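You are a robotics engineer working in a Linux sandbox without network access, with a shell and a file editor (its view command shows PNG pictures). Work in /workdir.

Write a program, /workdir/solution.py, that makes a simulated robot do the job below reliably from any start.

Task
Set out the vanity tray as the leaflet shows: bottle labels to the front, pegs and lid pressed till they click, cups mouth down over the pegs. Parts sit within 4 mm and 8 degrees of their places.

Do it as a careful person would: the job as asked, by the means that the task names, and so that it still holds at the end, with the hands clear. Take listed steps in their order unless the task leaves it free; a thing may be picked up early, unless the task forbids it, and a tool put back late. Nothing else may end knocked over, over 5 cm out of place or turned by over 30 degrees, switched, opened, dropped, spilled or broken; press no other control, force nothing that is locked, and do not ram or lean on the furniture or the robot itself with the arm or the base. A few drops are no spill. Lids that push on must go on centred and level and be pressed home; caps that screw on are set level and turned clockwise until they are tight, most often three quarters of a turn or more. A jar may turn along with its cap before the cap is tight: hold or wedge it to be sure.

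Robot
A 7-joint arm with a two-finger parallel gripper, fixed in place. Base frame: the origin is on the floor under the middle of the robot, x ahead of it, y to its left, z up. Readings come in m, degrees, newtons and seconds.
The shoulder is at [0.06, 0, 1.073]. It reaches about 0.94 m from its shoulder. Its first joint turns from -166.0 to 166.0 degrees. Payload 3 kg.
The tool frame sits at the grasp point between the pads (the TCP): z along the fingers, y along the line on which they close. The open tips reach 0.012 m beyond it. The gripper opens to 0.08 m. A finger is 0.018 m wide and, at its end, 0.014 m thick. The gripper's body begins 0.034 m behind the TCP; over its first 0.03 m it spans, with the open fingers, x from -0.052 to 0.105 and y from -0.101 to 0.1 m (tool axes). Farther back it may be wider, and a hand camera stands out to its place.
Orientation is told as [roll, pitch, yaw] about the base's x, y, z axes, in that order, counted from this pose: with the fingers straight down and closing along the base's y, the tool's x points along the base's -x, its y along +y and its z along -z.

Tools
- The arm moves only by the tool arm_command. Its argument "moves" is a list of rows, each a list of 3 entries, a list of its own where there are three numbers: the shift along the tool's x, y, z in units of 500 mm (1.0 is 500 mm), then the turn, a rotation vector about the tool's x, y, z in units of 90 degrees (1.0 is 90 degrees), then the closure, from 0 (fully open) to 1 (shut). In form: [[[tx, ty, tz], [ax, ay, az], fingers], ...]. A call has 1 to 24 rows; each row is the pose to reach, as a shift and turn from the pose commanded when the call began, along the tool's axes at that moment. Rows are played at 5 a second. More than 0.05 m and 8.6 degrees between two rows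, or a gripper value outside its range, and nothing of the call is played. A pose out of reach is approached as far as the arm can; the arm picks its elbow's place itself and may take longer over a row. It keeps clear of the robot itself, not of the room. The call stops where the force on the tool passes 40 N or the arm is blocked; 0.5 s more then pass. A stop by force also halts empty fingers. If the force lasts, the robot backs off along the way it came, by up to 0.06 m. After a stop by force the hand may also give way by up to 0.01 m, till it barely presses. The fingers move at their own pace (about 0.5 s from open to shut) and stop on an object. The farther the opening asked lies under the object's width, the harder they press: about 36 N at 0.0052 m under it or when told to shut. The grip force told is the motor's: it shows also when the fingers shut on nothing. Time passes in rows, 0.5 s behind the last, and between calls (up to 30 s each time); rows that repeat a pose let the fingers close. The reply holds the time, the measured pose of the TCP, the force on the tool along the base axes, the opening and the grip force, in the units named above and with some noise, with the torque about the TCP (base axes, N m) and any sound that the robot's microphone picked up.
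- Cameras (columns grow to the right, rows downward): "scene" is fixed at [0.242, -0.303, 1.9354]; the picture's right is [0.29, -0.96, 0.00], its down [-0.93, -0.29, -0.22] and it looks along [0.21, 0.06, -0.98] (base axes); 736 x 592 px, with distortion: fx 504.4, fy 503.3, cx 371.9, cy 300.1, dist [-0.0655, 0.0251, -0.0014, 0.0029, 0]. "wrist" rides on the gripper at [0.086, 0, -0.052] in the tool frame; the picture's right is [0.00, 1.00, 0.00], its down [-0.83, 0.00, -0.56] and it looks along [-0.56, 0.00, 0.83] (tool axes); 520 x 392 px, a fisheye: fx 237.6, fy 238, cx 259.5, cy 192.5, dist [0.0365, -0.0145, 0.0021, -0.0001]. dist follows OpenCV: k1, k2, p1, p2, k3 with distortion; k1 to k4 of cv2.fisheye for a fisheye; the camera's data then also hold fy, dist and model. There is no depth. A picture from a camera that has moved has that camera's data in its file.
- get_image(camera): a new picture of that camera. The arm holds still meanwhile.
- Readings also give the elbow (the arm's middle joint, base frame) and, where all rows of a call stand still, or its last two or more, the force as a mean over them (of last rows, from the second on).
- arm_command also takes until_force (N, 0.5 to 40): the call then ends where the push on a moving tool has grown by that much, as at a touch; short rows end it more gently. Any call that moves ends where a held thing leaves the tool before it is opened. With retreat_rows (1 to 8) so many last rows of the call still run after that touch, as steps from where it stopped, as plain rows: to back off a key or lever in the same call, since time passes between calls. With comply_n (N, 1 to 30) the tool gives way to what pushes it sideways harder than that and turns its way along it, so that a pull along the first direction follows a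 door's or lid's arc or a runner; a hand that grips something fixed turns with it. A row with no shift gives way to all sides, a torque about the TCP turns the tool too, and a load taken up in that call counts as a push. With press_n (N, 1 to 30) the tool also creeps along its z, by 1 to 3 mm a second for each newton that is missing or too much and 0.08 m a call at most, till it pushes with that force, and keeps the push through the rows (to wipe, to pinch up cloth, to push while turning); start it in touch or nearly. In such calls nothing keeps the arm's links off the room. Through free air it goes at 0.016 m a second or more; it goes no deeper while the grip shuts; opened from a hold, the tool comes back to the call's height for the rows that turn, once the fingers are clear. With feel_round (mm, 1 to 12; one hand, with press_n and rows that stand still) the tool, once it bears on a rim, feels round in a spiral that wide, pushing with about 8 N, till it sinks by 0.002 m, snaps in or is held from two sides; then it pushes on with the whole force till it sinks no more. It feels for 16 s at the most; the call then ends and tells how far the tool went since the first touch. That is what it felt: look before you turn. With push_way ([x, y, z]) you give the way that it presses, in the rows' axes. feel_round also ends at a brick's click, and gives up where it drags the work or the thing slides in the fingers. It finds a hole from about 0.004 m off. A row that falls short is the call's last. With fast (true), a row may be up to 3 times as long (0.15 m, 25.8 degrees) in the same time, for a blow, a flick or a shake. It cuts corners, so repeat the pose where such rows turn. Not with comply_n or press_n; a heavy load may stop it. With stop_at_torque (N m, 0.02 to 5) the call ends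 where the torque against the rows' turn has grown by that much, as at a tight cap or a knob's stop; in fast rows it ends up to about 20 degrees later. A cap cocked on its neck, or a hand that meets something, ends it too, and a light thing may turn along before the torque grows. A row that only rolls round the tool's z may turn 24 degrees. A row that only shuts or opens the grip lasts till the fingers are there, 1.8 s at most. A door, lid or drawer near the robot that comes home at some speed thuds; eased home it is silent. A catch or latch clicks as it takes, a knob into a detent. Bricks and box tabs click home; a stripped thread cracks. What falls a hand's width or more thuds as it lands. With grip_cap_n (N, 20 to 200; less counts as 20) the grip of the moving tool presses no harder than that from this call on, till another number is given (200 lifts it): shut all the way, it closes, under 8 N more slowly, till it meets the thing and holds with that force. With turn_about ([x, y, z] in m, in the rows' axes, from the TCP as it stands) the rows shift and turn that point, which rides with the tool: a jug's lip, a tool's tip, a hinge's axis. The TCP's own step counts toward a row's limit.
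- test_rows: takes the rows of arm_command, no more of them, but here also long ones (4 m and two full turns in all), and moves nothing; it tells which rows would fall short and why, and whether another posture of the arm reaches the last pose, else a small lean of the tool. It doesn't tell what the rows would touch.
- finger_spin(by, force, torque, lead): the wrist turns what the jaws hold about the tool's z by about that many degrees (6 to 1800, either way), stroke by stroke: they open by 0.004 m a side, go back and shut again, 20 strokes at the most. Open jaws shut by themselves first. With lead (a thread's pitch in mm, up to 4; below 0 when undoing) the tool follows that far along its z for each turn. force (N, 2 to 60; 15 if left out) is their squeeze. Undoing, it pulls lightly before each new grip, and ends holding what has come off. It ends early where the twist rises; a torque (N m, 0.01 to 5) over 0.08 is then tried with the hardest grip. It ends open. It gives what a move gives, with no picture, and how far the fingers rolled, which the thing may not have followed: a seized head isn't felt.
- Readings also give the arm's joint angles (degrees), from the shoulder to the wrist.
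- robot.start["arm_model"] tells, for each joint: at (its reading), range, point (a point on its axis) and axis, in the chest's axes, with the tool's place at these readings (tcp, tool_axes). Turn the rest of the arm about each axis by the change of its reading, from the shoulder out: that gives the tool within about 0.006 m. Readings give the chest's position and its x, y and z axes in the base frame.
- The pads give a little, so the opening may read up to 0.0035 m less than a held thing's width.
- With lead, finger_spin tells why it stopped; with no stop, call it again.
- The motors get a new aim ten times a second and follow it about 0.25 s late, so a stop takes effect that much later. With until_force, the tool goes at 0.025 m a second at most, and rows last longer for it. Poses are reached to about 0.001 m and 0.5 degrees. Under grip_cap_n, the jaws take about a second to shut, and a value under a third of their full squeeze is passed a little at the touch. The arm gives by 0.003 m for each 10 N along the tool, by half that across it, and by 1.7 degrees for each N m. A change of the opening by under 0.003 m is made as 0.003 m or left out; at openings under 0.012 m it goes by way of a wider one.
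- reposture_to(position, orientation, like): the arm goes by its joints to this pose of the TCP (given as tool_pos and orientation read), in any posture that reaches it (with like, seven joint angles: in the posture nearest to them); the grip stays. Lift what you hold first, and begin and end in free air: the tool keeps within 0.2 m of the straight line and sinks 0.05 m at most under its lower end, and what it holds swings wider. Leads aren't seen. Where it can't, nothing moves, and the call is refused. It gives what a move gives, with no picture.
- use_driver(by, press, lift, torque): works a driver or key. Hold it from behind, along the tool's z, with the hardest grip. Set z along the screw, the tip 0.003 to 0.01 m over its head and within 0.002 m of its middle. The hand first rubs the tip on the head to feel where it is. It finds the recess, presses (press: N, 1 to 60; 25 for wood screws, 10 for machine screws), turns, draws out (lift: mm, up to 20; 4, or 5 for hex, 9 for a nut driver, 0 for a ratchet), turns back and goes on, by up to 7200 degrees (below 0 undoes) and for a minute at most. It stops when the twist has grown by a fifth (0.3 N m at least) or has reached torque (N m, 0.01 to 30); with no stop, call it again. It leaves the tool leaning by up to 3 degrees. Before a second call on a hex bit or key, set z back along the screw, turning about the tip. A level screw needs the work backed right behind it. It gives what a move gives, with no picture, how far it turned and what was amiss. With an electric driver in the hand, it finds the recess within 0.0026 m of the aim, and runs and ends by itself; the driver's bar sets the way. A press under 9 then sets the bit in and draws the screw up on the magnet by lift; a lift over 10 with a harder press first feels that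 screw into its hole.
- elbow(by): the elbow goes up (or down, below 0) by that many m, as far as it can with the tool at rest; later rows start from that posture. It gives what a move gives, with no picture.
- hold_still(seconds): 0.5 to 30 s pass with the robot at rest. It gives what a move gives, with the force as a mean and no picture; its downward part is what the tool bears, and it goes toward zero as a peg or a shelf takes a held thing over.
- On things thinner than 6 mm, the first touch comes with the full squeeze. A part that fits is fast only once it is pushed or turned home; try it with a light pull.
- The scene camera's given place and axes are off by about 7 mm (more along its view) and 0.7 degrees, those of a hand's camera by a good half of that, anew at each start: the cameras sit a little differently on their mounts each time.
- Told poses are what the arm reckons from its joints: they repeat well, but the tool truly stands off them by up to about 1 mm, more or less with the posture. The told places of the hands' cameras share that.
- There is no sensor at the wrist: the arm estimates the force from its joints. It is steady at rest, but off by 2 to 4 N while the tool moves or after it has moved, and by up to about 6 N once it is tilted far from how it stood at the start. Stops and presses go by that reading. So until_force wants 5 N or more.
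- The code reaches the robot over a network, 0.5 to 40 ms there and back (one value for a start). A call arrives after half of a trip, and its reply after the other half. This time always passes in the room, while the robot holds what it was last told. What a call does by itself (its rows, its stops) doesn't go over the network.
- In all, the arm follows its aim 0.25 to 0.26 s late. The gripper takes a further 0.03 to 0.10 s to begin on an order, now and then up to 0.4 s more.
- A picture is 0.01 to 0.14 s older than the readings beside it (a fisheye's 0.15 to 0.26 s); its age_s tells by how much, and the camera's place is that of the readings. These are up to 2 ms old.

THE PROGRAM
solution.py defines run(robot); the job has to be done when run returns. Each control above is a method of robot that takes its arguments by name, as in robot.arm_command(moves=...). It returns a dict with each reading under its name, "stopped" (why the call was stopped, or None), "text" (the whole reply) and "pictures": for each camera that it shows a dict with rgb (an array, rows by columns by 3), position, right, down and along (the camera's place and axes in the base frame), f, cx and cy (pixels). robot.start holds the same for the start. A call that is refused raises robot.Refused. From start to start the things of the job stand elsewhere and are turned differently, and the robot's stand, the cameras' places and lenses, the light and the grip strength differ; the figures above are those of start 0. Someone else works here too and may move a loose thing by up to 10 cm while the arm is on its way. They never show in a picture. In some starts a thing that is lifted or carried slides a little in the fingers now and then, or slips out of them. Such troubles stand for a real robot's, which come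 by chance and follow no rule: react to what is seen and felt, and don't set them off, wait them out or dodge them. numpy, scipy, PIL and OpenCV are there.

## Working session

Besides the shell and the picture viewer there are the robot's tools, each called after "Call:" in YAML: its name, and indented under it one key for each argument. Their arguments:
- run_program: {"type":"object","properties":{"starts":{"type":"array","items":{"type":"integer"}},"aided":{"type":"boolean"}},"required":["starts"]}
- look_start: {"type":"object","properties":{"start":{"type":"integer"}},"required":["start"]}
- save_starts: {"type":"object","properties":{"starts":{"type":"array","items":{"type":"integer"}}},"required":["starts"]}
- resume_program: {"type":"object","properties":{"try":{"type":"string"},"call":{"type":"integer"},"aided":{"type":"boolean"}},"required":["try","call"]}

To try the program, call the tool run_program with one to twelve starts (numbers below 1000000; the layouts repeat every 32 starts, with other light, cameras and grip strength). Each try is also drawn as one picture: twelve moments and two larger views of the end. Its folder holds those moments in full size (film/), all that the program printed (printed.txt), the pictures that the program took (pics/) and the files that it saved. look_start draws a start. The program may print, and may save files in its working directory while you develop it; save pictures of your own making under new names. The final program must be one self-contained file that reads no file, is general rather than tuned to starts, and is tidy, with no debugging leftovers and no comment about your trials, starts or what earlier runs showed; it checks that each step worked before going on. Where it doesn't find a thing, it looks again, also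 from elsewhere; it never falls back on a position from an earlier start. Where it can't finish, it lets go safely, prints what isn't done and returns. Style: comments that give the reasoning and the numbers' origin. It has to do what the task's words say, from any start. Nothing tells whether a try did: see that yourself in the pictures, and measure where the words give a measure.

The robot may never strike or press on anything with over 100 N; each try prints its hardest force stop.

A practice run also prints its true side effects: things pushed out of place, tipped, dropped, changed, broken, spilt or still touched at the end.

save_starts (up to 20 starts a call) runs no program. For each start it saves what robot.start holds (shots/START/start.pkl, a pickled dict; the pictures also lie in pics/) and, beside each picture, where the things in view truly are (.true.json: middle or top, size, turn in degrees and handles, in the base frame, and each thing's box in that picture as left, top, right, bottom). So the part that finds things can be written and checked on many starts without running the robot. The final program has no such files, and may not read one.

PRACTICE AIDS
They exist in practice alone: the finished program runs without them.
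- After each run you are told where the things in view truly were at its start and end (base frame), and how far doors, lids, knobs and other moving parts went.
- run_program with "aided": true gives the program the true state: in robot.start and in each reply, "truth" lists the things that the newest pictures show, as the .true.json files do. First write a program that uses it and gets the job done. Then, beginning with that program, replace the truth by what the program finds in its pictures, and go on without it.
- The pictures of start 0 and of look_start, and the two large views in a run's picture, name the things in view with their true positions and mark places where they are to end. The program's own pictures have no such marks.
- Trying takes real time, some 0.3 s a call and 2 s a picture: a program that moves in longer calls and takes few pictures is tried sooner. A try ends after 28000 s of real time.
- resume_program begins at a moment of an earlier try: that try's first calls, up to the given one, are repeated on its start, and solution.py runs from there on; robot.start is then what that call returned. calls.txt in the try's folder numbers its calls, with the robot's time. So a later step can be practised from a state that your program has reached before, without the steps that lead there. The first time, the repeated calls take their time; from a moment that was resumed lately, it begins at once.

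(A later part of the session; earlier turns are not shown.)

```bash
cd /workdir; wc -l src/*.py dev/*.py | tail -40; cat dev/build.sh; cat src/a_geom.py
```

```text
     4 src/z_run.py
     7 dev/calls.py
    38 dev/cam.py
    25 dev/carry.py
   126 dev/common.py
     4 dev/ed.py
    65 dev/explore_lib.py
    64 dev/hook.py
    11 dev/mont.py
    13 dev/moves.py
     3 dev/only.py
    12 dev/rect.py
    17 dev/rel.py
     7 dev/resume.py
    14 dev/show.py
    18 dev/slides.py
    16 dev/state.py
    15 dev/stats.py
     9 dev/t1.py
    14 dev/t10.py
    24 dev/t11.py
    20 dev/t12.py
    12 dev/t13.py
    20 dev/t14.py
    18 dev/t15.py
    11 dev/t16.py
    24 dev/t17.py
     8 dev/t18.py
    18 dev/t19.py
    48 dev/t2.py
    19 dev/t20.py
    29 dev/t21.py
    44 dev/t3.py
    26 dev/t4.py
    13 dev/t5.py
    19 dev/t6.py
    20 dev/t7.py
    10 dev/t8.py
     9 dev/t9.py
  2769 total
#!/bin/bash
cd /workdir; cat src/[a-z]_*.py > solution.py
if [ "$1" != final ]; then cat dev/hook.py >> solution.py; fi
python3 -c "import ast;ast.parse(open('solution.py').read())"
from dataclasses import dataclass
from functools import cache, cached_property

import cv2
import numpy as np
from scipy.ndimage import gaussian_filter1d, grey_closing
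from scipy.spatial import ConvexHull, Delaunay
from scipy.spatial.transform import Rotation

MM = 1e-3
DEG = np.pi / 180
UP = np.array([0.0, 0.0, 1.0])


# ----------------------------------------------------------------------------------------------
# Poses, as 4 x 4 matrices
# ----------------------------------------------------------------------------------------------

def pose(position=(0, 0, 0), axes=None):
    T = np.eye(4)
    T[:3, 3] = position
    if axes is not None:
        T[:3, :3] = axes
    return T


def rotation(vector):
    return cv2.Rodrigues(np.asarray(vector, float))[0]


def upright(x, y, z, yaw=0.0):
    return pose((x, y, z), rotation((0, 0, yaw)))


def inverse(T):
    return np.linalg.inv(T)


def transform(T, points):
    return np.asarray(points) @ T[:3, :3].T + T[:3, 3]


def shifted(T, shift):
    return pose(T[:3, 3] + shift, T[:3, :3])


def stepped(step):
    """The pose that a shift and a rotation vector (six numbers) lead to."""
    return pose(step[:3], rotation(step[3:6]))


def nudged(T, step):
    """T after a small shift and turn in the base's axes, about its own origin."""
    return pose(T[:3, 3] + step[:3], rotation(step[3:6]) @ T[:3, :3])


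def yaw_of(T):
    return np.arctan2(T[1, 0] - T[0, 1], T[0, 0] + T[1, 1])


def lean_of(T):
    return np.arccos(np.clip(T[2, 2], -1, 1))


def wrap(angle, period=2 * np.pi):
    return (angle + period / 2) % period - period / 2


def unit(vectors):
    return vectors / (np.linalg.norm(vectors, axis=-1, keepdims=True) + 1e-12)


def gap(A, B):
    """Distance and angle between two poses."""
    turn = Rotation.from_matrix(A[:3, :3].T @ B[:3, :3])
    return np.linalg.norm(A[:3, 3] - B[:3, 3]), turn.magnitude()


# ----------------------------------------------------------------------------------------------
# Shapes: convex solids (what hides and what collides) and edges (what a picture shows)
# ----------------------------------------------------------------------------------------------

def circle(radius, z, x=0.0, y=0.0, sides=32):
    angle = np.arange(sides) * 2 * np.pi / sides
    return np.stack([x + radius * np.cos(angle), y + radius * np.sin(angle), np.full(sides, z)], 1)


def rectangle(length, width, z, x=0.0, y=0.0):
    signs = np.array([[-1, -1, 0], [1, -1, 0], [1, 1, 0], [-1, 1, 0]])
    return signs * [length / 2, width / 2, 0] + [x, y, z]


class Shape:
    """A thing's form. It is built in millimetres and kept in metres, with z up from its foot."""

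    def __init__(self):
        self.solids = []                # (corners, face planes) of each convex piece
        self.points = np.zeros((0, 3))  # samples on its fixed edges ...
        self.tangents = np.zeros((0, 3))
        self.hollow = np.zeros(0, bool)  # ... and whether they rim a hollow, which looks darker
        self.cones = []                 # round walls, whose outline depends on the viewpoint

    def solid(self, *rings):
        corners = np.vstack(rings) * MM
        planes = np.unique(ConvexHull(corners).equations.round(6), axis=0)
        self.solids.append((corners, planes))
        return self

    def _edge(self, points, tangents, hollow):
        self.points = np.vstack([self.points, points * MM])
        self.tangents = np.vstack([self.tangents, unit(tangents)])
        self.hollow = np.append(self.hollow, np.full(len(points), hollow))
        return self

    def line(self, a, b, hollow=False, spare=2.5, spacing=3.0):
        """A straight edge. Its ends are spared, since corners are rounded and blurred."""
        a, b = np.array(a, float), np.array(b, float)
        length = np.linalg.norm(b - a)
        if length <= 2 * spare:
            return self
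        along = np.linspace(spare, length - spare, int(np.clip(length / spacing, 2, 30)))
        return self._edge(a + np.outer(along / length, b - a), np.tile(b - a, (len(along), 1)), hollow)

    def outline(self, corners, **style):
        for a, b in zip(corners, np.roll(corners, -1, 0)):
            self.line(a, b, **style)
        return self

    def ring(self, radius, z, x=0.0, y=0.0, hollow=False):
        points = circle(radius, z, x, y, int(np.clip(2.2 * radius, 16, 56)))
        return self._edge(points, np.cross(UP, points - [x, y, z]), hollow)

    def box(self, length, width, height, foot=0.0, spare=2.5):
        low, high = rectangle(length, width, foot), rectangle(length, width, height)
        for a, b in zip(low, high):
            self.line(a, b, spare=spare)
        return self.solid(low, high).outline(low, spare=spare).outline(high, spare=spare)

    def lathe(self, profile, rings=()):
        """A turned body through the given (radius, height) pairs; rings are its visible creases."""
        for (r0, z0), (r1, z1) in zip(profile, profile[1:]):
            if z1 > z0:
                self.solid(circle(r0, z0, sides=20), circle(r1, z1, sides=20))
                if z1 - z0 > 6:
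                    self.cones.append(np.array([r0, z0, r1, z1]) * MM)
        for radius, z in rings:
            self.ring(radius, z)
        return self

    def edges(self, eye):
        """Edge samples (points, tangents, hollow) as seen from eye, all in the shape's own frame."""
        points, tangents = [self.points], [self.tangents]
        bearing, reach = np.arctan2(eye[1], eye[0]), np.hypot(eye[0], eye[1])
        for r0, z0, r1, z1 in self.cones:
            # Sight lines graze a cone where cos(angle) = its radius at eye level / the eye's reach.
            level = r0 + (r1 - r0) * (eye[2] - z0) / (z1 - z0)
            if abs(level) < 0.95 * reach:
                share = np.linspace(0.08, 0.92, int(np.clip((z1 - z0) / (3 * MM), 3, 24)))[:, None]
                for angle in bearing + np.arccos(level / reach) * np.array([-1, 1]):
                    out = np.array([np.cos(angle), np.sin(angle), 0])
                    a, b = r0 * out + z0 * UP, r1 * out + z1 * UP
                    points.append(a + share * (b - a))
                    tangents.append(np.tile(unit(b - a), (len(share), 1)))
        points = np.vstack(points)
        return points, np.vstack(tangents), np.pad(self.hollow, (0, len(points) - len(self.hollow)))

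    def entry(self, starts, ends, grow):
        """The share of each segment at which it enters the shape, grown by so much (else inf)."""
        starts = np.broadcast_to(starts, ends.shape)
        span = ends - starts
        way = unit(span)
        first = np.full(len(ends), np.inf)
        for corners, planes in self.solids:
            middle = corners.mean(0)
            size = np.linalg.norm(corners - middle, axis=1).max() + abs(grow)
            to_middle = middle - starts
            passing = (to_middle ** 2).sum(1) - (to_middle * way).sum(1) ** 2
            near = np.flatnonzero(passing < size ** 2)
            if len(near):
                rate = span[near] @ planes[:, :3].T
                room = grow - planes[:, 3] - starts[near] @ planes[:, :3].T
                cut = room / np.where(rate == 0, 1e-12, rate)
                enter = np.maximum(np.where(rate < 0, cut, 0).max(1), 0)
                leave = np.minimum(np.where(rate >= 0, cut, 1).min(1), 1)
                first[near] = np.minimum(first[near], np.where(enter < leave, enter, np.inf))
        return first

    def hides(self, eye, points, grow):
        return np.isfinite(self.entry(eye, points, grow))

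    def corners(self):
        return np.vstack([corners for corners, _ in self.solids])

    @cache
    def skin(self, spacing):
        """Points all over the surface, about so far apart."""
        points = []
        for corners, _ in self.solids:
            for a, b, c in corners[ConvexHull(corners).simplices]:
                n = int(max(np.linalg.norm([a - b, b - c, c - a], axis=1)) / spacing) + 1
                i, j = np.array([(i, j) for i in range(n + 1) for j in range(n + 1 - i)]).T / n
                points.append(a + np.outer(i, b - a) + np.outer(j, c - a))
        points = np.vstack([self.corners()] + points)
        return points[np.unique(np.round(points / spacing), axis=0, return_index=True)[1]]
```

```bash
cd /workdir; cat src/b_view.py
```

```text
# ----------------------------------------------------------------------------------------------
# Pictures, and fitting shapes to their edges
# ----------------------------------------------------------------------------------------------

class View:
    """One picture of the hand's camera, with the poses that the tool and the camera had."""

    def __init__(self, picture, tool, mount, opening):
        self.rgb = picture["rgb"].astype(np.float32)
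        self.smooth = cv2.GaussianBlur(self.rgb, (0, 0), 0.6)
        self.tool, self.camera = tool, tool @ mount
        self.own = [(PALM, tool), (finger_shape(opening), tool)]    # what of the hand is in the way
        self.focal = np.array([picture["f"], picture.get("fy", picture["f"])])
        self.centre = np.array([picture["cx"], picture["cy"]])
        self.lens = picture["dist"]
        # The brightest fifth of any picture of the work is the white counter.
        some = self.smooth[::4, ::4].reshape(-1, 3)
        self.white = np.median(some[some.sum(1) >= np.percentile(some.sum(1), 80)], 0)

    @property
    def eye(self):
        return self.camera[:3, 3]

    def pixels(self, local):
        """Pixels of points given in the camera's frame, and whether they are in the picture."""
        x, y, z = local[..., 0], local[..., 1], local[..., 2]
        off_axis = np.sqrt(x * x + y * y) + 1e-9
        angle = np.arctan2(off_axis, z)
        k, a2 = self.lens, angle * angle
        scale = angle * (1 + a2 * (k[0] + a2 * (k[1] + a2 * (k[2] + a2 * k[3])))) / off_axis
        u, v = x * scale * self.focal[0] + self.centre[0], y * scale * self.focal[1] + self.centre[1]
        rows, columns = self.rgb.shape[:2]
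        # The fisheye's picture is a disc that goes black a little beyond 59 degrees.
        inside = (u > 3) & (v > 3) & (u < columns - 4) & (v < rows - 4) & (angle < 59 * DEG)
        return np.stack([u, v], -1), inside

    def project(self, points):
        return self.pixels(transform(inverse(self.camera), points))

    def sample(self, pixels, image=None, method=cv2.INTER_LINEAR):
        image = self.smooth if image is None else image
        if pixels.size == 0:
            return np.zeros(pixels.shape[:-1] + image.shape[2:], np.float32)
        grid = pixels.reshape(len(pixels), -1, 2).astype(np.float32)
        values = cv2.remap(image, grid, None, method, borderMode=cv2.BORDER_REPLICATE)
        return values.reshape(pixels.shape[:-1] + image.shape[2:])

    def tint(self, rgb):
        """Redness, blueness and log(brightness), all against the counter: free of cast and light."""
        level = (np.maximum(rgb, 0) + 6) / (self.white + 6)     # 6 damps the grain in the dark
        top = level.max(-1, keepdims=True)
        return np.concatenate([(level[..., ::2] - level[..., 1:2]) / top, np.log(top)], -1)

    def clear(self, points, others=()):
        """Which points are in the picture with neither the robot nor the other things before them."""
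        seen = self.project(points)[1]
        for shape, T, grow in [(s, T, 2 * MM) for s, T in self.own] + [(s, T, MM) for s, T in others]:
            back, index = inverse(T), np.flatnonzero(seen)
            seen[index] = ~shape.hides(transform(back, self.eye), transform(back, points[index]), grow)
        return seen

    def visible_edges(self, shape, T, others=()):
        """The shape's edge samples that show: own points, pixels, normals in the picture, hollow."""
        eye = transform(inverse(T), self.eye)
        points, tangents, hollow = shape.edges(eye)
        keep = ~shape.hides(eye, points, -0.4 * MM)
        keep[keep] = self.clear(transform(T, points[keep]), others)
        points, tangents, hollow = points[keep], tangents[keep], hollow[keep]
        pixels = self.project(transform(T, points))[0]
        along = unit(self.project(transform(T, points + 0.5 * MM * tangents))[0] - pixels)
        # Rims run anticlockwise seen from above, so this normal points out of the hollow.
        return points, pixels, along[:, ::-1] * [-1, 1], hollow

    def steps(self, pixels, normals, hollow, reach):
        """Seeks a step in colour within reach of each pixel, along its normal: (offset, strength).

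        Strength runs from 0 (no more than grain) to 1 (a clear edge)."""
        across = np.arange(-reach - 1, reach + 1.01, 0.5)
        along = normals[:, ::-1] * [1, -1]
        grid = (pixels[:, None, None] + across[:, None, None] * normals[:, None, None]
                + np.array([-1.5, 0, 1.5])[:, None] * along[:, None, None])
        profile = self.sample(grid, method=cv2.INTER_CUBIC).mean(2)
        slope = profile[:, 2:] - profile[:, :-2]
        size = np.where(hollow[:, None], slope.mean(2), np.sqrt((slope ** 2).mean(2)))
        before, middle, after = size[:, :-2], size[:, 1:-1], size[:, 2:]
        places = across[2:-2]
        merit = np.sqrt(np.maximum(middle, 0)) * np.exp(-0.5 * (places / reach) ** 2)
        merit *= (middle >= before) & (middle > after)
        best = (np.arange(len(pixels)), merit.argmax(1))
        bend = np.minimum(before[best] - 2 * middle[best] + after[best], -1e-6)
        offset = places[best[1]] + np.clip(0.25 * (before[best] - after[best]) / bend, -0.25, 0.25)
        # The grain makes slopes of up to about 1.5 grey levels a pixel.
        strength = np.clip((middle[best] - 1.5) / 4, 0, 1) * (merit[best] > 0)
        return offset, strength


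@dataclass
class Fit:
    step: np.ndarray      # the numbers that were sought
    spread: np.ndarray    # their standard deviations
    support: float        # the share of the visible edges that the pictures confirm
    count: int            # the number of visible edge samples


def fit_edges(shape, placing, sigma, reaches, others=()):
    """Finds the numbers that lay the shape's edges on those in the pictures.

    placing(numbers) gives a (view, camera pose, shape pose) for each picture; sigma tells how far
    each number may be from zero; reaches are the search widths in pixels, one for each round."""
    sigma = np.array(sigma, float)
    free = np.flatnonzero(sigma > 0)
    step = np.zeros(len(sigma))
    for reach in reaches:
        matches, strengths = [], []
        for view, camera, T in placing(step):
            # Seen from a camera that has moved, the shape is as if it had moved the other way.
            points, pixels, normals, hollow = view.visible_edges(
                shape, view.camera @ inverse(camera) @ T, others)
            offset, strength = view.steps(pixels, normals, hollow, reach)
            matches.append((points, normals, (pixels * normals).sum(1) + offset))
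            strengths.append(strength)
        strength = np.concatenate(strengths)

        def misses(numbers):
            return np.concatenate([
                (view.pixels(transform(inverse(camera) @ T, points))[0] * normals).sum(1) - found
                for (view, camera, T), (points, normals, found) in zip(placing(numbers), matches)])

        miss = misses(step)
        probes = np.diag(0.01 * sigma)[free]
        jacobian = np.stack([(misses(step + probe) - miss) / 0.01 for probe in probes], 1)
        change = np.zeros(len(free))
        for width in np.geomspace(0.6 * reach, max(0.2 * reach, 0.45), 6):
            weight = strength / (1 + ((miss + jacobian @ change) / width) ** 2) ** 2
            # Neighbouring samples err alike, so each counts as if it were 1 pixel uncertain.
            normal = jacobian.T @ (jacobian * weight[:, None]) + np.eye(len(free))
            change = -np.linalg.solve(normal, jacobian.T @ (weight * miss) + step[free] / sigma[free])
        step[free] += change * sigma[free]
    spread = np.zeros(len(sigma))
    spread[free] = np.sqrt(np.diag(np.linalg.inv(normal))) * sigma[free]
    agree = strength * (np.abs(miss + jacobian @ change) < 0.8)
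    return Fit(step, spread, agree.sum() / max(len(agree), 1), len(agree))


def fit_pose(shape, T, views, sigma, reaches, others=()):
    """Refines the pose of a shape at rest; sigma is for shifts and turns in the base's axes."""
    def placing(step):
        moved = nudged(T, step)
        return [(view, view.camera, moved) for view in views]

    fit = fit_edges(shape, placing, sigma, reaches, others)
    return nudged(T, fit.step), fit
```

```bash
cd /workdir; cat src/c_parts.py
```

```text
# ----------------------------------------------------------------------------------------------
# The set. Sizes (mm) and colours were measured on the parts; fronts are towards their own -y.
# ----------------------------------------------------------------------------------------------

COUNTER = 0.74          # the counter's nominal height; the calibration measures it anew
TRAY_TOP, TRAY_FLOOR = 20, 10
CADDY_TOP, CELL_FLOOR = 62, 5
DISH_TOP, DISH_FLOOR = 22, 14
PEG_X = (93.8, 174.4)
BOTTLE_X = (-84.1, -39.1, 5.9, 50.9)
BACK_ROW, FRONT_ROW, SLOT = 40.1, -49.7, (144.1, -54.6)
# The caddy's cells: x, y, length, width.
CELLS = {"yellow carton": (-23.2, -13.4, 42.5, 19), "pink carton": (23.2, -13.4, 42.5, 19),
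         "teal kit": (-31.3, 12.6, 28.4, 19.6), "comb": (0, 12.6, 28.4, 15.7),
         "orange kit": (31.3, 12.6, 28.4, 19.6)}


def tray_shape():
    shape = Shape().solid(rectangle(440, 180, 0), rectangle(440, 180, TRAY_TOP))
    shape.outline(rectangle(438, 179, TRAY_TOP - 0.7), spare=12, spacing=12)
    rounds = [(30, -174, BACK_ROW), (25, 22.9, BACK_ROW)] + [(38.6, x, BACK_ROW) for x in PEG_X]
    for radius, x, y in rounds + [(15, x, FRONT_ROW) for x in BOTTLE_X]:
        shape.ring(radius, TRAY_TOP, x, y, hollow=True)
    for length, width, x, y in [(102.2, 60.2, -74, BACK_ROW), (84.2, 58.2, -164, FRONT_ROW),
                                (62, 4.7, *SLOT)]:
        shape.outline(rectangle(length, width, TRAY_TOP, x, y), hollow=True, spacing=4)
    return shape


def caddy_shape():
    foot, top = rectangle(99.6, 57.6, 0), rectangle(99.6, 57.6, CADDY_TOP)
    shape = Shape().solid(foot, top).outline(foot, spare=5).outline(top, spare=5)
    for x, y, length, width in CELLS.values():
        shape.outline(rectangle(length, width, CADDY_TOP, x, y), hollow=True)
    return shape


def rack_shape():
    shape = Shape().box(309, 49, 35, spare=5)
    for x in (-45, 12):                             # two cells that stay empty
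        shape.outline(rectangle(41.5, 17.5, 35, x), hollow=True)
    return shape


def on_leaflet(*places):
    """Points of the sheet, which leans back by 30 degrees, from their x and their way up it."""
    return np.array([(x, up * np.cos(60 * DEG), 6.6 + up * np.sin(60 * DEG)) for x, up in places])


def leaflet_shape():
    face = on_leaflet((-210, 0), (210, 0), (210, 300), (-210, 300))
    return Shape().solid(face, rectangle(420, 170, 0, y=83)).outline(face, spacing=12)


def dispenser_shape():
    shape = Shape().lathe([(28.8, 0), (28.8, 115), (25, 127), (16, 138), (16, 152.5), (4, 152.5),
                           (4, 179), (11.7, 179), (11.7, 189.5)],
                          [(28.8, 1), (16, 152.5), (11.7, 179), (11.7, 189.5)])
    shape.solid(rectangle(6, 27, 183, y=-23), rectangle(6, 27, 188, y=-23))     # the spout
    for x in (-3, 3):
        shape.line((x, -12, 186.5), (x, -35, 186.5), spacing=1.5)
    return shape


def sign_shape():
    shape = Shape().box(60, 3, 80)
    for x in (-30, 30):     # seen edge on, as it is in the hand, only its ends tell where it is
        for z in (0, 80):
            shape.line((x, -1.5, z), (x, 1.5, z), spare=0.9, spacing=0.7)
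    return shape


def dish_shape():
    shape = Shape().solid(rectangle(82, 56, 0), rectangle(82, 56, DISH_FLOOR))
    for length, width, x, y in [(9, 56, -36.5, 0), (9, 56, 36.5, 0), (82, 9, 0, -23.5), (82, 9, 0, 23.5)]:
        shape.solid(rectangle(length, width, DISH_FLOOR, x, y), rectangle(length, width, DISH_TOP, x, y))
    for length, width, z in [(82, 56, 0), (81.5, 55.5, 21.5), (65, 39, 21)]:
        shape.outline(rectangle(length, width, z), spare=6)
    return shape


@dataclass
class Hold:
    """A way to take a part from above. At yaw 0 the fingers close along its y, the camera at -x."""
    width: float            # of the part between the pads
    tips: float             # how low the finger tips go on it
    yaws: tuple = tuple(range(0, 360, 15))
    x: float = 0
    slack: float = 0        # how far the hand may also be off that place, along the pads
    spare: float = 6        # between each open pad and the part
    cost: float = 0
    final: bool = True      # fit for seating the part, not only for setting it aside
    tilts: tuple = (0, 8, -8, 16, -16, 24, -24, 32, -32, 40, -40, 48, -48, 56, -56)


ACROSS, LENGTHWISE = (0, 180), (90, 270)


@dataclass(eq=False)
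class Kind:
    """What all parts of one sort share."""
    shape: Shape
    period: float           # the turn (degrees) after which its form is the same; 0 if it is round
    core: list              # inner points at which its colour shows from above
    holds: list = ()
    stands: bool = True     # whether it can be set aside on the bare counter
    squeeze: float = 200    # the most that the fingers may press it with (N); 200 is no limit
    dent: float = 0         # if even 20 N would crush it: how far the fingers may press it in
    alike: tuple = (0,)     # the turns (degrees) after which it looks nearly the same from afar


def along_x(z, *places):
    return [(x, 0, z) for x in places]


def round_z(radius, z):
    return circle(radius, z, sides=4).tolist()


def turned(profile, rings):
    return Shape().lathe(profile, rings)


TRAY = Kind(tray_shape(), 360, [])
LEAFLET = Kind(leaflet_shape(), 360,        # its colour is that of its darkest pictures
               on_leaflet((100, 36), (145, 36), (190, 36), (-15, 29), (55, 20), (-160, 136)))
RACK = Kind(rack_shape(), 360, along_x(34, -148, -74, -16, 148))
BLOCK = Kind(Shape().box(99.5, 39.5, 20), 180, along_x(20, -42, 0, 42))
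PEG = Kind(turned([(4.8, 0), (4.8, 6), (8, 6), (8, 58.3), (5.1, 61.4)],
                  [(4.8, 0), (8, 58.3), (5.1, 61.4)]), 0,
           along_x(52, -3, 3), [Hold(16, 42, slack=6)], stands=False)
CUP = Kind(turned([(36, 0), (36, 4), (34.3, 4), (26.3, 85.3)], [(26.3, 85.3), (33.6, 12.5)]), 0,
           round_z(14, 84), [Hold(59, 52, slack=5)], dent=4)
JAR = Kind(turned([(24, 0), (24, 55)], [(24, 0), (23.9, 55)]), 0, round_z(22, 54),
           [Hold(48, 37, slack=6), Hold(48, 44, cost=0.5)])
LID = Kind(turned([(20.5, 0), (20.5, 6), (23.8, 6), (23.8, 11.5), (8, 11.5), (8, 25.3)],
                  [(23.8, 11.5), (23.8, 7.3), (8, 25.3)]), 0, round_z(15, 10), [Hold(16, 13.5)])
CADDY = Kind(caddy_shape(), 360, along_x(CADDY_TOP - 1, -47, -15, 15, 47),
             [Hold(58, 44, ACROSS, slack=20), Hold(58, 52, ACROSS, slack=20, cost=1),
              Hold(58, 44, ACROSS, slack=42, cost=2, final=False)], alike=(0, 180))
CARTON = Kind(Shape().box(39.8, 16, 100), 180, along_x(100, -12, 0, 12),
              [Hold(16, 80, ACROSS, slack=12), Hold(40, 80, LENGTHWISE, cost=1),
               Hold(16, 90, ACROSS, slack=18, cost=2, final=False), Hold(40, 90, LENGTHWISE, slack=6, cost=2, final=False)], squeeze=20)
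KIT = Kind(Shape().box(26, 17, 190), 180, along_x(190, -6, 6), [Hold(17, 168, ACROSS)], stands=False, squeeze=20)
COMB = Kind(Shape().box(26, 13, 150), 180, along_x(120, -6, 6), [Hold(13, 131, ACROSS)], stands=False, squeeze=20)
DISPENSER = Kind(dispenser_shape(), 360, round_z(8, 152) + round_z(5, 188),
                 [Hold(23.4, 174, LENGTHWISE), Hold(23.4, 174, (70, 110, 250, 290), cost=0.5)],
                 alike=tuple(range(0, 360, 15)))
DISH = Kind(dish_shape(), 180, along_x(22, -37, -15, 15, 37),
            [Hold(9, 17, LENGTHWISE, x, slack=7, tilts=(0, 8, -8, 16, -16)) for x in (-36.5, 36.5)] + [Hold(56, 8, ACROSS, slack=22)])
SOAP = Kind(Shape().box(52.3, 30.5, 19.5, foot=1.2, spare=5), 180, along_x(20, -16, 0, 16),
            [Hold(54, 9.5, LENGTHWISE, slack=7), Hold(34, 9.5, ACROSS, slack=15)])
# A bottle is seated with the camera before its label, so that the label's way can be measured.
BOTTLE = Kind(turned([(14, 0), (14, 63), (10.4, 67), (10.4, 83.5)], [(13.9, 0.5), (10, 83.5)]), 0, round_z(3, 82),
              [Hold(20, 68, (90,), spare=4), Hold(20, 68, (75, 105), spare=4, cost=0.5),
               Hold(20, 68, (60, 120), spare=4, cost=2), Hold(20, 68, final=False)])
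SIGN = Kind(sign_shape(), 180, along_x(74, -18, 0, 18), [Hold(3, 62, ACROSS)], stands=False)


@dataclass(eq=False)
class Thing:
    name: str
    kind: Kind
    colour: tuple = None    # as View.tint gives it
    home: tuple = None      # a part that comes in a holder: the holder's name, and x and z in it
    seat: tuple = None      # what it goes into: that thing's name, and x, y and z of its foot there
    depth: float = 10       # how far its foot goes under the rim of its seat
    turns: tuple = (0,)     # the ways (degrees) that it may face in its seat
    clicks: bool = False
    covers: str = None      # what must be in place under it
    pose: np.ndarray = None
    host: "Thing" = None    # what it stands in now
    seated: bool = False
    failed: tuple = ()      # the grips that led to trouble
    label: np.ndarray = 0   # a bottle: the misfit of each turn of its label, from all pictures so far


@dataclass
class Place:
    """Where a part can stand: in the frame of the thing that holds it, or else on the counter."""
    local: np.ndarray
    host: Thing = None
    depth: float = 0        # how far (m) its foot goes under the host's rim

    @property
    def pose(self):
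        return self.local if self.host is None else self.host.pose @ self.local


WHITE = (0, -0.02, 0)


def make_things():
    """The furniture, and then the parts in the leaflet's order."""
    any_way, either = tuple(range(0, 360, 15)), (0, 180)

    def on_tray(x, y, z=TRAY_FLOOR):
        return "tray", x, y, z

    def in_caddy(name, kind, colour, home=None):
        return Thing(name, kind, colour, home and ("rack", home, 5),
                     ("caddy", *CELLS[name][:2], CELL_FLOOR), CADDY_TOP - CELL_FLOOR, either)

    sides = list(zip(("left", "right"), (-25, 25), PEG_X))
    bottles = [("shampoo", (0.35, -0.33, -0.1)), ("conditioner", WHITE),
               ("shower gel", (-0.36, -0.32, -0.4)), ("body lotion", (-0.21, 0.32, -0.2))]
    return {thing.name: thing for thing in [
        Thing("tray", TRAY), Thing("leaflet", LEAFLET, (0.03, -0.06, -0.9)),
        Thing("rack", RACK, (0.2, -0.24, -0.3)), Thing("peg block", BLOCK, (0.19, -0.2, -0.42)),
        *[Thing(f"{side} peg", PEG, (0.2, -0.5, -0.45), ("peg block", home, 14),
                on_tray(x, BACK_ROW, 4), 6, any_way, clicks=True) for side, home, x in sides],
        *[Thing(f"{side} cup", CUP, WHITE, seat=on_tray(x, BACK_ROW), turns=any_way, covers=f"{side} peg")
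          for side, _, x in sides],
        Thing("jar", JAR, (-0.1, -0.06, -0.6), seat=on_tray(22.9, BACK_ROW), turns=any_way),
        Thing("lid", LID, (0.2, -0.21, -0.36), None, ("jar", 0, 0, 50), 6, any_way, clicks=True),
        Thing("caddy", CADDY, (0.01, -0.01, -1.5), seat=on_tray(-74, BACK_ROW)),
        in_caddy("yellow carton", CARTON, (0.08, -0.56, -0.15)),
        in_caddy("pink carton", CARTON, (0.25, 0.05, -0.12)),
        # With both kits beside it, in the rack or in the caddy, the hand can't get down to the comb.
        in_caddy("orange kit", KIT, (0.37, -0.3, -0.12), home=51),
        in_caddy("comb", COMB, (-0.05, -0.04, -0.7), home=85),
        in_caddy("teal kit", KIT, (-0.5, 0.12, -0.3), home=125),
        Thing("dispenser", DISPENSER, (0.03, -0.07, -1.8), seat=on_tray(-174, BACK_ROW)),
        Thing("dish", DISH, WHITE, seat=on_tray(-164, FRONT_ROW), turns=either),
        Thing("soap", SOAP, (0.12, 0.26, -0.2), None, ("dish", 0, 0, DISH_FLOOR), DISH_TOP - DISH_FLOOR, either),
        *[Thing(name, BOTTLE, colour, seat=on_tray(x, FRONT_ROW))
          for (name, colour), x in zip(bottles, BOTTLE_X)],
        Thing("sign", SIGN, (0.04, -0.07, -0.2), ("rack", -112, 5), on_tray(*SLOT))]}
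```

```bash
cd /workdir; cat src/d_find.py
```

```text
# ----------------------------------------------------------------------------------------------
# Finding things
# ----------------------------------------------------------------------------------------------

GONE, FOUND, SURE = 0.12, 0.2, 0.28


def note(*words):
    print(*words)


def likeness(tints, colour):
    """From 0 to 1. Shade and gloss change brightness a lot, and strong colours more than pale ones."""
    spread = 0.075 + 0.1 * np.hypot(*colour[:2])
    return np.exp(-0.5 * (((tints - np.float32(colour)) / np.float32([spread, spread, 0.55])) ** 2).sum(-1))


def colour_match(thing, T, views, others=()):
    """How well the pictures show the thing's colour, were it at T."""
    core = transform(T, np.reshape(thing.kind.core, (-1, 3)) * MM)
    match = [likeness(view.tint(view.sample(view.project(core[view.clear(core, others)])[0])), thing.colour)
             for view in views] if len(core) else [[1.0]]
    match = np.concatenate(match)
    return match.mean() if len(match) else 0.0


class Search:
    """Seeks upright things on a patch of the counter.

    The pictures are laid on level planes. On the plane at the height of a thing's top, that top
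    shows in its true form and in the same place in all of them, while everything else blurs."""

    def __init__(self, views, frame, size, cell, others=()):
        self.views, self.frame, self.cell, self.others = views, frame, cell, list(others)
        x, y = (np.arange(-side / 2, side / 2, cell) for side in size)
        self.grid = np.stack(np.meshgrid(x, y, 0.0), -1)[:, :, 0].astype(np.float32)
        self.planes = {}

    def plane(self, height):
        """At this height (mm): the edges, as doubled directions, and the tints."""
        if height not in self.planes:
            points = transform(self.frame, self.grid + height * MM * UP)
            total = np.full(points.shape[:2], 0.3, np.float32)
            edges, tints = np.zeros(total.shape, np.complex64), np.zeros(points.shape, np.float32)
            for view in self.views:
                sparse = points[1::3, 1::3]
                clear = view.clear(sparse.reshape(-1, 3), self.others).reshape(sparse.shape[:2])
                if not clear.any():
                    continue
                distance = np.linalg.norm(sparse - view.eye, axis=2)
                # A picture counts by the pixels that it spends on the place.
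                weight = clear * (view.eye[2] - sparse[..., 2]).clip(0) / distance ** 3
                weight = cv2.resize(weight.astype(np.float32), points.shape[1::-1])
                blur = 0.35 * self.cell * view.focal[0] / max(distance[clear].min(), 0.1)
                image = cv2.GaussianBlur(view.rgb, (0, 0), max(blur, 0.6))
                laid = view.sample(view.project(points)[0], image)
                slope = (cv2.Sobel(laid, -1, 1, 0) + 1j * cv2.Sobel(laid, -1, 0, 1)) / 8
                doubled = (slope ** 2).mean(2)
                edges += weight * doubled / (np.abs(doubled) + 5.0)     # 5: the grain's level
                tints += weight[..., None] * view.tint(laid)
                total += weight
            self.planes[height] = edges / total, tints / total[..., None]
        return self.planes[height]

    def candidates(self, thing, count, foot=0, turn=None):
        """The likeliest poses of the thing, best first: foot so high (mm), turned by up to turn."""
        kind, shape = thing.kind, thing.kind.shape
        crown = np.flatnonzero(~shape.hides(0.4 * UP, shape.points, -0.4 * MM)
                               & (np.abs(shape.tangents[:, 2]) < 0.1))
        crown = crown[::len(crown) // 90 + 1]
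        points, tangents = shape.points[crown], shape.tangents[crown]
        core = np.reshape(kind.core, (-1, 3)) * MM
        size = np.linalg.norm(points[:, :2], axis=1).max()
        turn = turn or kind.period * DEG / 2
        yaws = np.arange(-turn, turn, 1.5 * self.cell / size) if turn else [0.0]
        pad = int(size / self.cell) + 3
        rows, columns = self.grid.shape[:2]

        def padded(image):
            return np.pad(cv2.GaussianBlur(image.astype(np.float32), (0, 0), 0.7), pad)

        def window(image, point):
            column, row = np.rint(point[:2] / self.cell).astype(int) + pad
            return image[row:row + rows, column:column + columns]

        def levels(samples):
            return [3 * round((z / MM + foot) / 3) for z in samples[:, 2]]

        edge_levels, core_levels = levels(points), levels(core)
        edges = {z: (padded(self.plane(z)[0].real), padded(self.plane(z)[0].imag))
                 for z in set(edge_levels)}
        colours = {z: padded(likeness(self.plane(z)[1], thing.colour) ** 0.5) for z in set(core_levels)}
        best, best_yaw = np.full((rows, columns), -1.0, np.float32), np.zeros((rows, columns))
        for yaw in yaws:
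            axes = rotation(yaw * UP).T
            score = np.zeros((rows, columns), np.float32)
            for point, (x, y, _), z in zip(points @ axes, tangents @ axes, edge_levels):
                for image, factor in zip(edges[z], (y * y - x * x, -2 * x * y)):
                    cv2.scaleAdd(window(image, point), factor / len(points), score, score)
            if len(core):
                score *= sum(window(colours[z], point)
                             for point, z in zip(core @ axes, core_levels)) / len(core)
            best_yaw[score > best] = yaw
            best = np.maximum(best, score)
        peaks = np.argwhere((best == cv2.dilate(best, np.ones((7, 7), np.uint8))) & (best > 0.01))
        peaks = sorted(map(tuple, peaks), key=lambda at: -best[at])[:count]
        return [self.frame @ upright(*self.grid[at][:2], foot * MM, best_yaw[at]) for at in peaks]


ROUND_ABOUT = np.arange(0, 360, 2) * DEG


def label_misfit(bottle, T, view, others=(), fine=False):
    """For each turn of the label from the -y of T: how badly that would explain the picture.

    The wall is unrolled and compared with pale paper that reaches 62 degrees to either side. Its
    lines of centred print are finer marks, and the only ones on the white bottle."""
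    normals = np.stack([np.sin(ROUND_ABOUT), -np.cos(ROUND_ABOUT), 0 * ROUND_ABOUT], 1)
    heights = np.arange(21.0, 57.0, 0.5)
    wall = transform(T, (13.9 * normals[:, None] + heights[:, None] * UP) * MM)
    sight = view.eye - wall[:, len(heights) // 2]
    facing = (unit(sight) * (normals @ T[:3, :3].T)).sum(1)
    clear = view.clear(wall[:, 4::8].reshape(-1, 3), others).reshape(len(wall), -1).all(1)
    # A column counts by the square of the pixels that a degree of it takes up.
    weight = clear * (facing > (0.4 if fine else 0.25)) * (0.1 * facing / np.linalg.norm(sight, axis=1)) ** 2
    tints = view.tint(view.sample(view.project(wall)[0]))

    def compare(seen, half_width):
        apart = np.abs(wrap(ROUND_ABOUT[:, None] - ROUND_ABOUT)) / DEG
        return (np.clip((half_width - apart) / 6 + 0.5, 0, 1) - seen.clip(0, 1)) ** 2 @ weight

    if bottle.colour != WHITE and not fine:
        own = np.array(bottle.colour[:2])
        return 3 * compare(1.6 - 2 * np.median(tints[..., :2], 1) @ own / (own @ own), 62)
    # Print is darker than the blank paper over and under it, whatever the shading.
    ink = cv2.morphologyEx(cv2.GaussianBlur(tints[..., 2], (0, 0), 1.5), cv2.MORPH_BLACKHAT, np.ones((1, 19)))
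    misfit = 0
    # The middle line is the name, which only on the white bottle is as wide as given here.
    for height, half_width in [(50, 35), (27.5, 24)] + [(37.5, 47)] * (not fine):
        line = grey_closing(ink[:, np.abs(heights - height) < 2.6].max(1), 5, mode="wrap")
        misfit = misfit + compare((line - 0.02) / 0.06, half_width)
    return misfit


def caught(kind, place):
    """The poses in which a part can come to rest at its place without being properly in."""
    if kind is SIGN:        # it tips till it lies against the side of its slot
        return [place.pose @ stepped([0, np.sign(lean) * 0.85 * MM, 0, lean * DEG, 0, 0]) for lean in (-10, 10)]
    half = kind.shape.corners()[:, :2].max(0)
    if half.min() < 15 * MM or not 0 < place.depth < 12 * MM:
        return []           # a slim part would fall either in or over
    poses = []
    for way in np.array([(1, 0, 0), (-1, 0, 0), (0, 1, 0), (0, -1, 0)]):    # the side that is up on the rim
        reach = half @ np.abs(way[:2])
        tipped = pose(-reach * way, rotation(np.cross(way, UP) * np.arcsin(place.depth / (2 * reach))))
        poses.append(place.pose @ tipped @ pose((reach + 2.5 * MM) * way))
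    return poses


def least(misfit):
    """The index of the best turn. Where several fit alike, as on a side not yet seen, the middle one."""
    return (gaussian_filter1d(misfit, 1, mode="wrap") + 0.02 * gaussian_filter1d(misfit, 20, mode="wrap")).argmin()


def face_label(bottle, views, others=()):
    """Adds these pictures to what is known of the label, and turns the bottle's pose to match."""
    misfit = bottle.label + sum(label_misfit(bottle, bottle.pose, view, others) for view in views)
    bottle.label = np.roll(misfit, -least(misfit))
    bottle.pose = bottle.pose @ upright(0, 0, 0, ROUND_ABOUT[least(misfit)])


class World:
    """What is known of where things are."""

    def __init__(self):
        self.things = make_things()
        self.tray = self.things["tray"]
        self.counter = COUNTER
        self.extent = None      # the part of the counter on which things were found
        self.carried = None

    def standing(self, *but):
        return [thing for thing in self.things.values()
                if thing.pose is not None and thing is not self.carried and thing not in but]

    def obstacles(self, *but):
        return [(thing.kind.shape, thing.pose) for thing in self.standing(*but)]

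    def terrain(self, *but):
        return Terrain(self.obstacles(*but), self.counter)

    def put(self, thing, T):
        """Sets a thing's pose, and with it those of all that stands in it."""
        for other in self.things.values():
            if other.host is thing and other.pose is not None and thing.pose is not None:
                self.put(other, T @ inverse(thing.pose) @ other.pose)
        thing.pose = T

    def seats(self, thing):
        host, *place = thing.seat
        return [Place(upright(*np.array(place) * MM, turn * DEG), self.things[host], thing.depth * MM)
                for turn in thing.turns]

    def in_seat(self, thing):
        """Whether the thing is where it belongs, by somewhat less than the task allows."""
        middle = thing.kind.shape.corners().mean(0)
        return any(np.linalg.norm(transform(thing.pose, middle) - transform(seat.pose, middle)) < 3.8 * MM
                   and (lean_of(thing.pose) if len(thing.turns) > 2 else gap(thing.pose, seat.pose)[1]) < 7 * DEG
                   for seat in self.seats(thing))

    def refine(self, thing, T, views, doubt=3 * MM):
        """Fits a resting thing that is within about doubt of T: its pose and a rating from 0 to 1."""
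        kind, others = thing.kind, self.obstacles(thing)
        corners = transform(T, kind.shape.corners())
        middle = (corners.min(0) + corners.max(0)) / 2
        views = sorted((view for view in views if view.project(corners)[1].any()),
                       key=lambda view: np.linalg.norm(view.eye - middle))[:7]
        if not views:
            return T, 0.0
        reach = np.clip(1.5 * doubt * views[0].focal[0] / np.linalg.norm(views[0].eye - middle), 3, 14)
        size = np.linalg.norm(corners[:, :2] - middle[:2], axis=1).max()
        turn = doubt / size if kind.period or lean_of(T) > 10 * DEG else 0
        if kind is SIGN and lean_of(T) < 20 * DEG:
            turn = 0.2 * DEG    # its slot tells its turn better than its own edges do
        # What can't stand by itself leans on its holder, in which it has play.
        lean = 0 if kind.stands and lean_of(T) < 2 * DEG else 1.5 * DEG
        T, fit = fit_pose(kind.shape, T, views, [doubt, doubt, 0.3 * MM, lean, lean, turn],
                          np.rint(np.geomspace(reach, 2, 4)), others)
        return T, fit.support * colour_match(thing, T, views, others) * min(fit.count / 30, 1)

    def vacant(self, thing, T):
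        """Whether no other thing is known to be where this one would be."""
        inner = transform(T, thing.kind.shape.corners().mean(0)[None])
        kin = [other for other in self.things.values() if thing in (other, other.host) or other is thing.host]
        return not any(shape.hides(transform(inverse(at), inner + MM), transform(inverse(at), inner), 0)[0]
                       for shape, at in self.obstacles(*kin))

    def best(self, thing, guesses, views, doubt=3 * MM):
        rated = [self.refine(thing, T, views, doubt) for T in guesses]
        return max(rated, key=lambda pair: pair[1], default=(None, 0.0))

    def missing(self, things, view):
        """Those of these things whose places the picture shows well, but not them."""
        gone = []
        for thing in things:
            others = self.obstacles(thing)
            core = transform(thing.pose, np.reshape(thing.kind.core, (-1, 3)) * MM)
            if (len(core) and np.linalg.norm(core.mean(0) - view.eye) < 0.33 and view.clear(core, others).mean() > 0.7
                    and len(view.visible_edges(thing.kind.shape, thing.pose, others)[0]) >= 30):
                rating = self.refine(thing, thing.pose, [view])[1]
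                if rating < 0.25: note(f"   review {thing.name} {rating:.2f} at {np.linalg.norm(core.mean(0) - view.eye):.2f}", _n())
                if rating < GONE:
                    gone.append(thing)
        return gone

    def relocate(self, thing, views):
        """Seeks a thing within 13 cm of where it was; tells whether it was found."""
        size = np.linalg.norm(thing.kind.shape.corners()[:, :2], axis=1).max()
        search = Search(views, upright(*thing.pose[:2, 3], self.counter), (0.28 + 2 * size,) * 2,
                        np.clip(size / 25, 2 * MM, 5 * MM), self.obstacles(thing))
        guesses = [thing.pose] + [T for T in search.candidates(thing, 8) if self.vacant(thing, T)]
        T, rating = self.best(thing, guesses, views, max(3 * MM, size / 40))
        note(f"   relocate {thing.name} {rating:.2f}", T is not None and (T[:3, 3] - thing.pose[:3, 3]) * 1000)
        if rating < SURE:
            return False
        if gap(T, thing.pose)[0] > 4 * MM:
            thing.host, thing.seated, thing.label = None, False, 0
        elif thing.kind is BOTTLE:
            T = pose(T[:3, 3], thing.pose[:3, :3])
        self.put(thing, T)
        if thing.kind is BOTTLE and not thing.seated:
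            face_label(thing, views, self.obstacles(thing))
        return True

    def take_stock(self, views):
        """Finds all things that have no pose yet."""
        def settle(thing, guesses, doubt=3 * MM):
            T, rating = self.best(thing, [T for T in guesses if self.vacant(thing, T)], views, doubt)
            if rating < 0.3: note("found", thing.name, round(rating, 2))
            if rating > FOUND:
                thing.pose = T

        leaflet = self.things["leaflet"]
        if leaflet.pose is None:    # it stands behind the tray, facing the front
            search = Search(views, self.tray.pose @ pose((0.1, 0.25, 0)), (1.0, 0.4), 5 * MM, self.obstacles())
            settle(leaflet, search.candidates(leaflet, 3, turn=35 * DEG), 8 * MM)
        # White things show faintly on the white counter, so they are sought once the rest is masked.
        for white in (False, True):
            search = Search(views, self.tray.pose @ pose((0, 0.03, 0)), (1.36, 0.66), 2.5 * MM, self.obstacles())
            for thing in self.things.values():
                if thing.pose is None and thing is not leaflet and (thing.colour == WHITE) == white:
                    if thing.home and self.things[thing.home[0]].pose is not None:
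                        holder, x, z = thing.home
                        settle(thing, [self.things[holder].pose @ pose((x * MM, 0, z * MM))], (0.2 if thing.kind is SIGN else 2) * MM)
                        thing.host = None if thing.pose is None else self.things[holder]
                    if thing.pose is None:
                        settle(thing, search.candidates(thing, 10 if white else 4))
                    if thing.kind is BOTTLE and thing.pose is not None:
                        face_label(thing, views, self.obstacles(thing))
```

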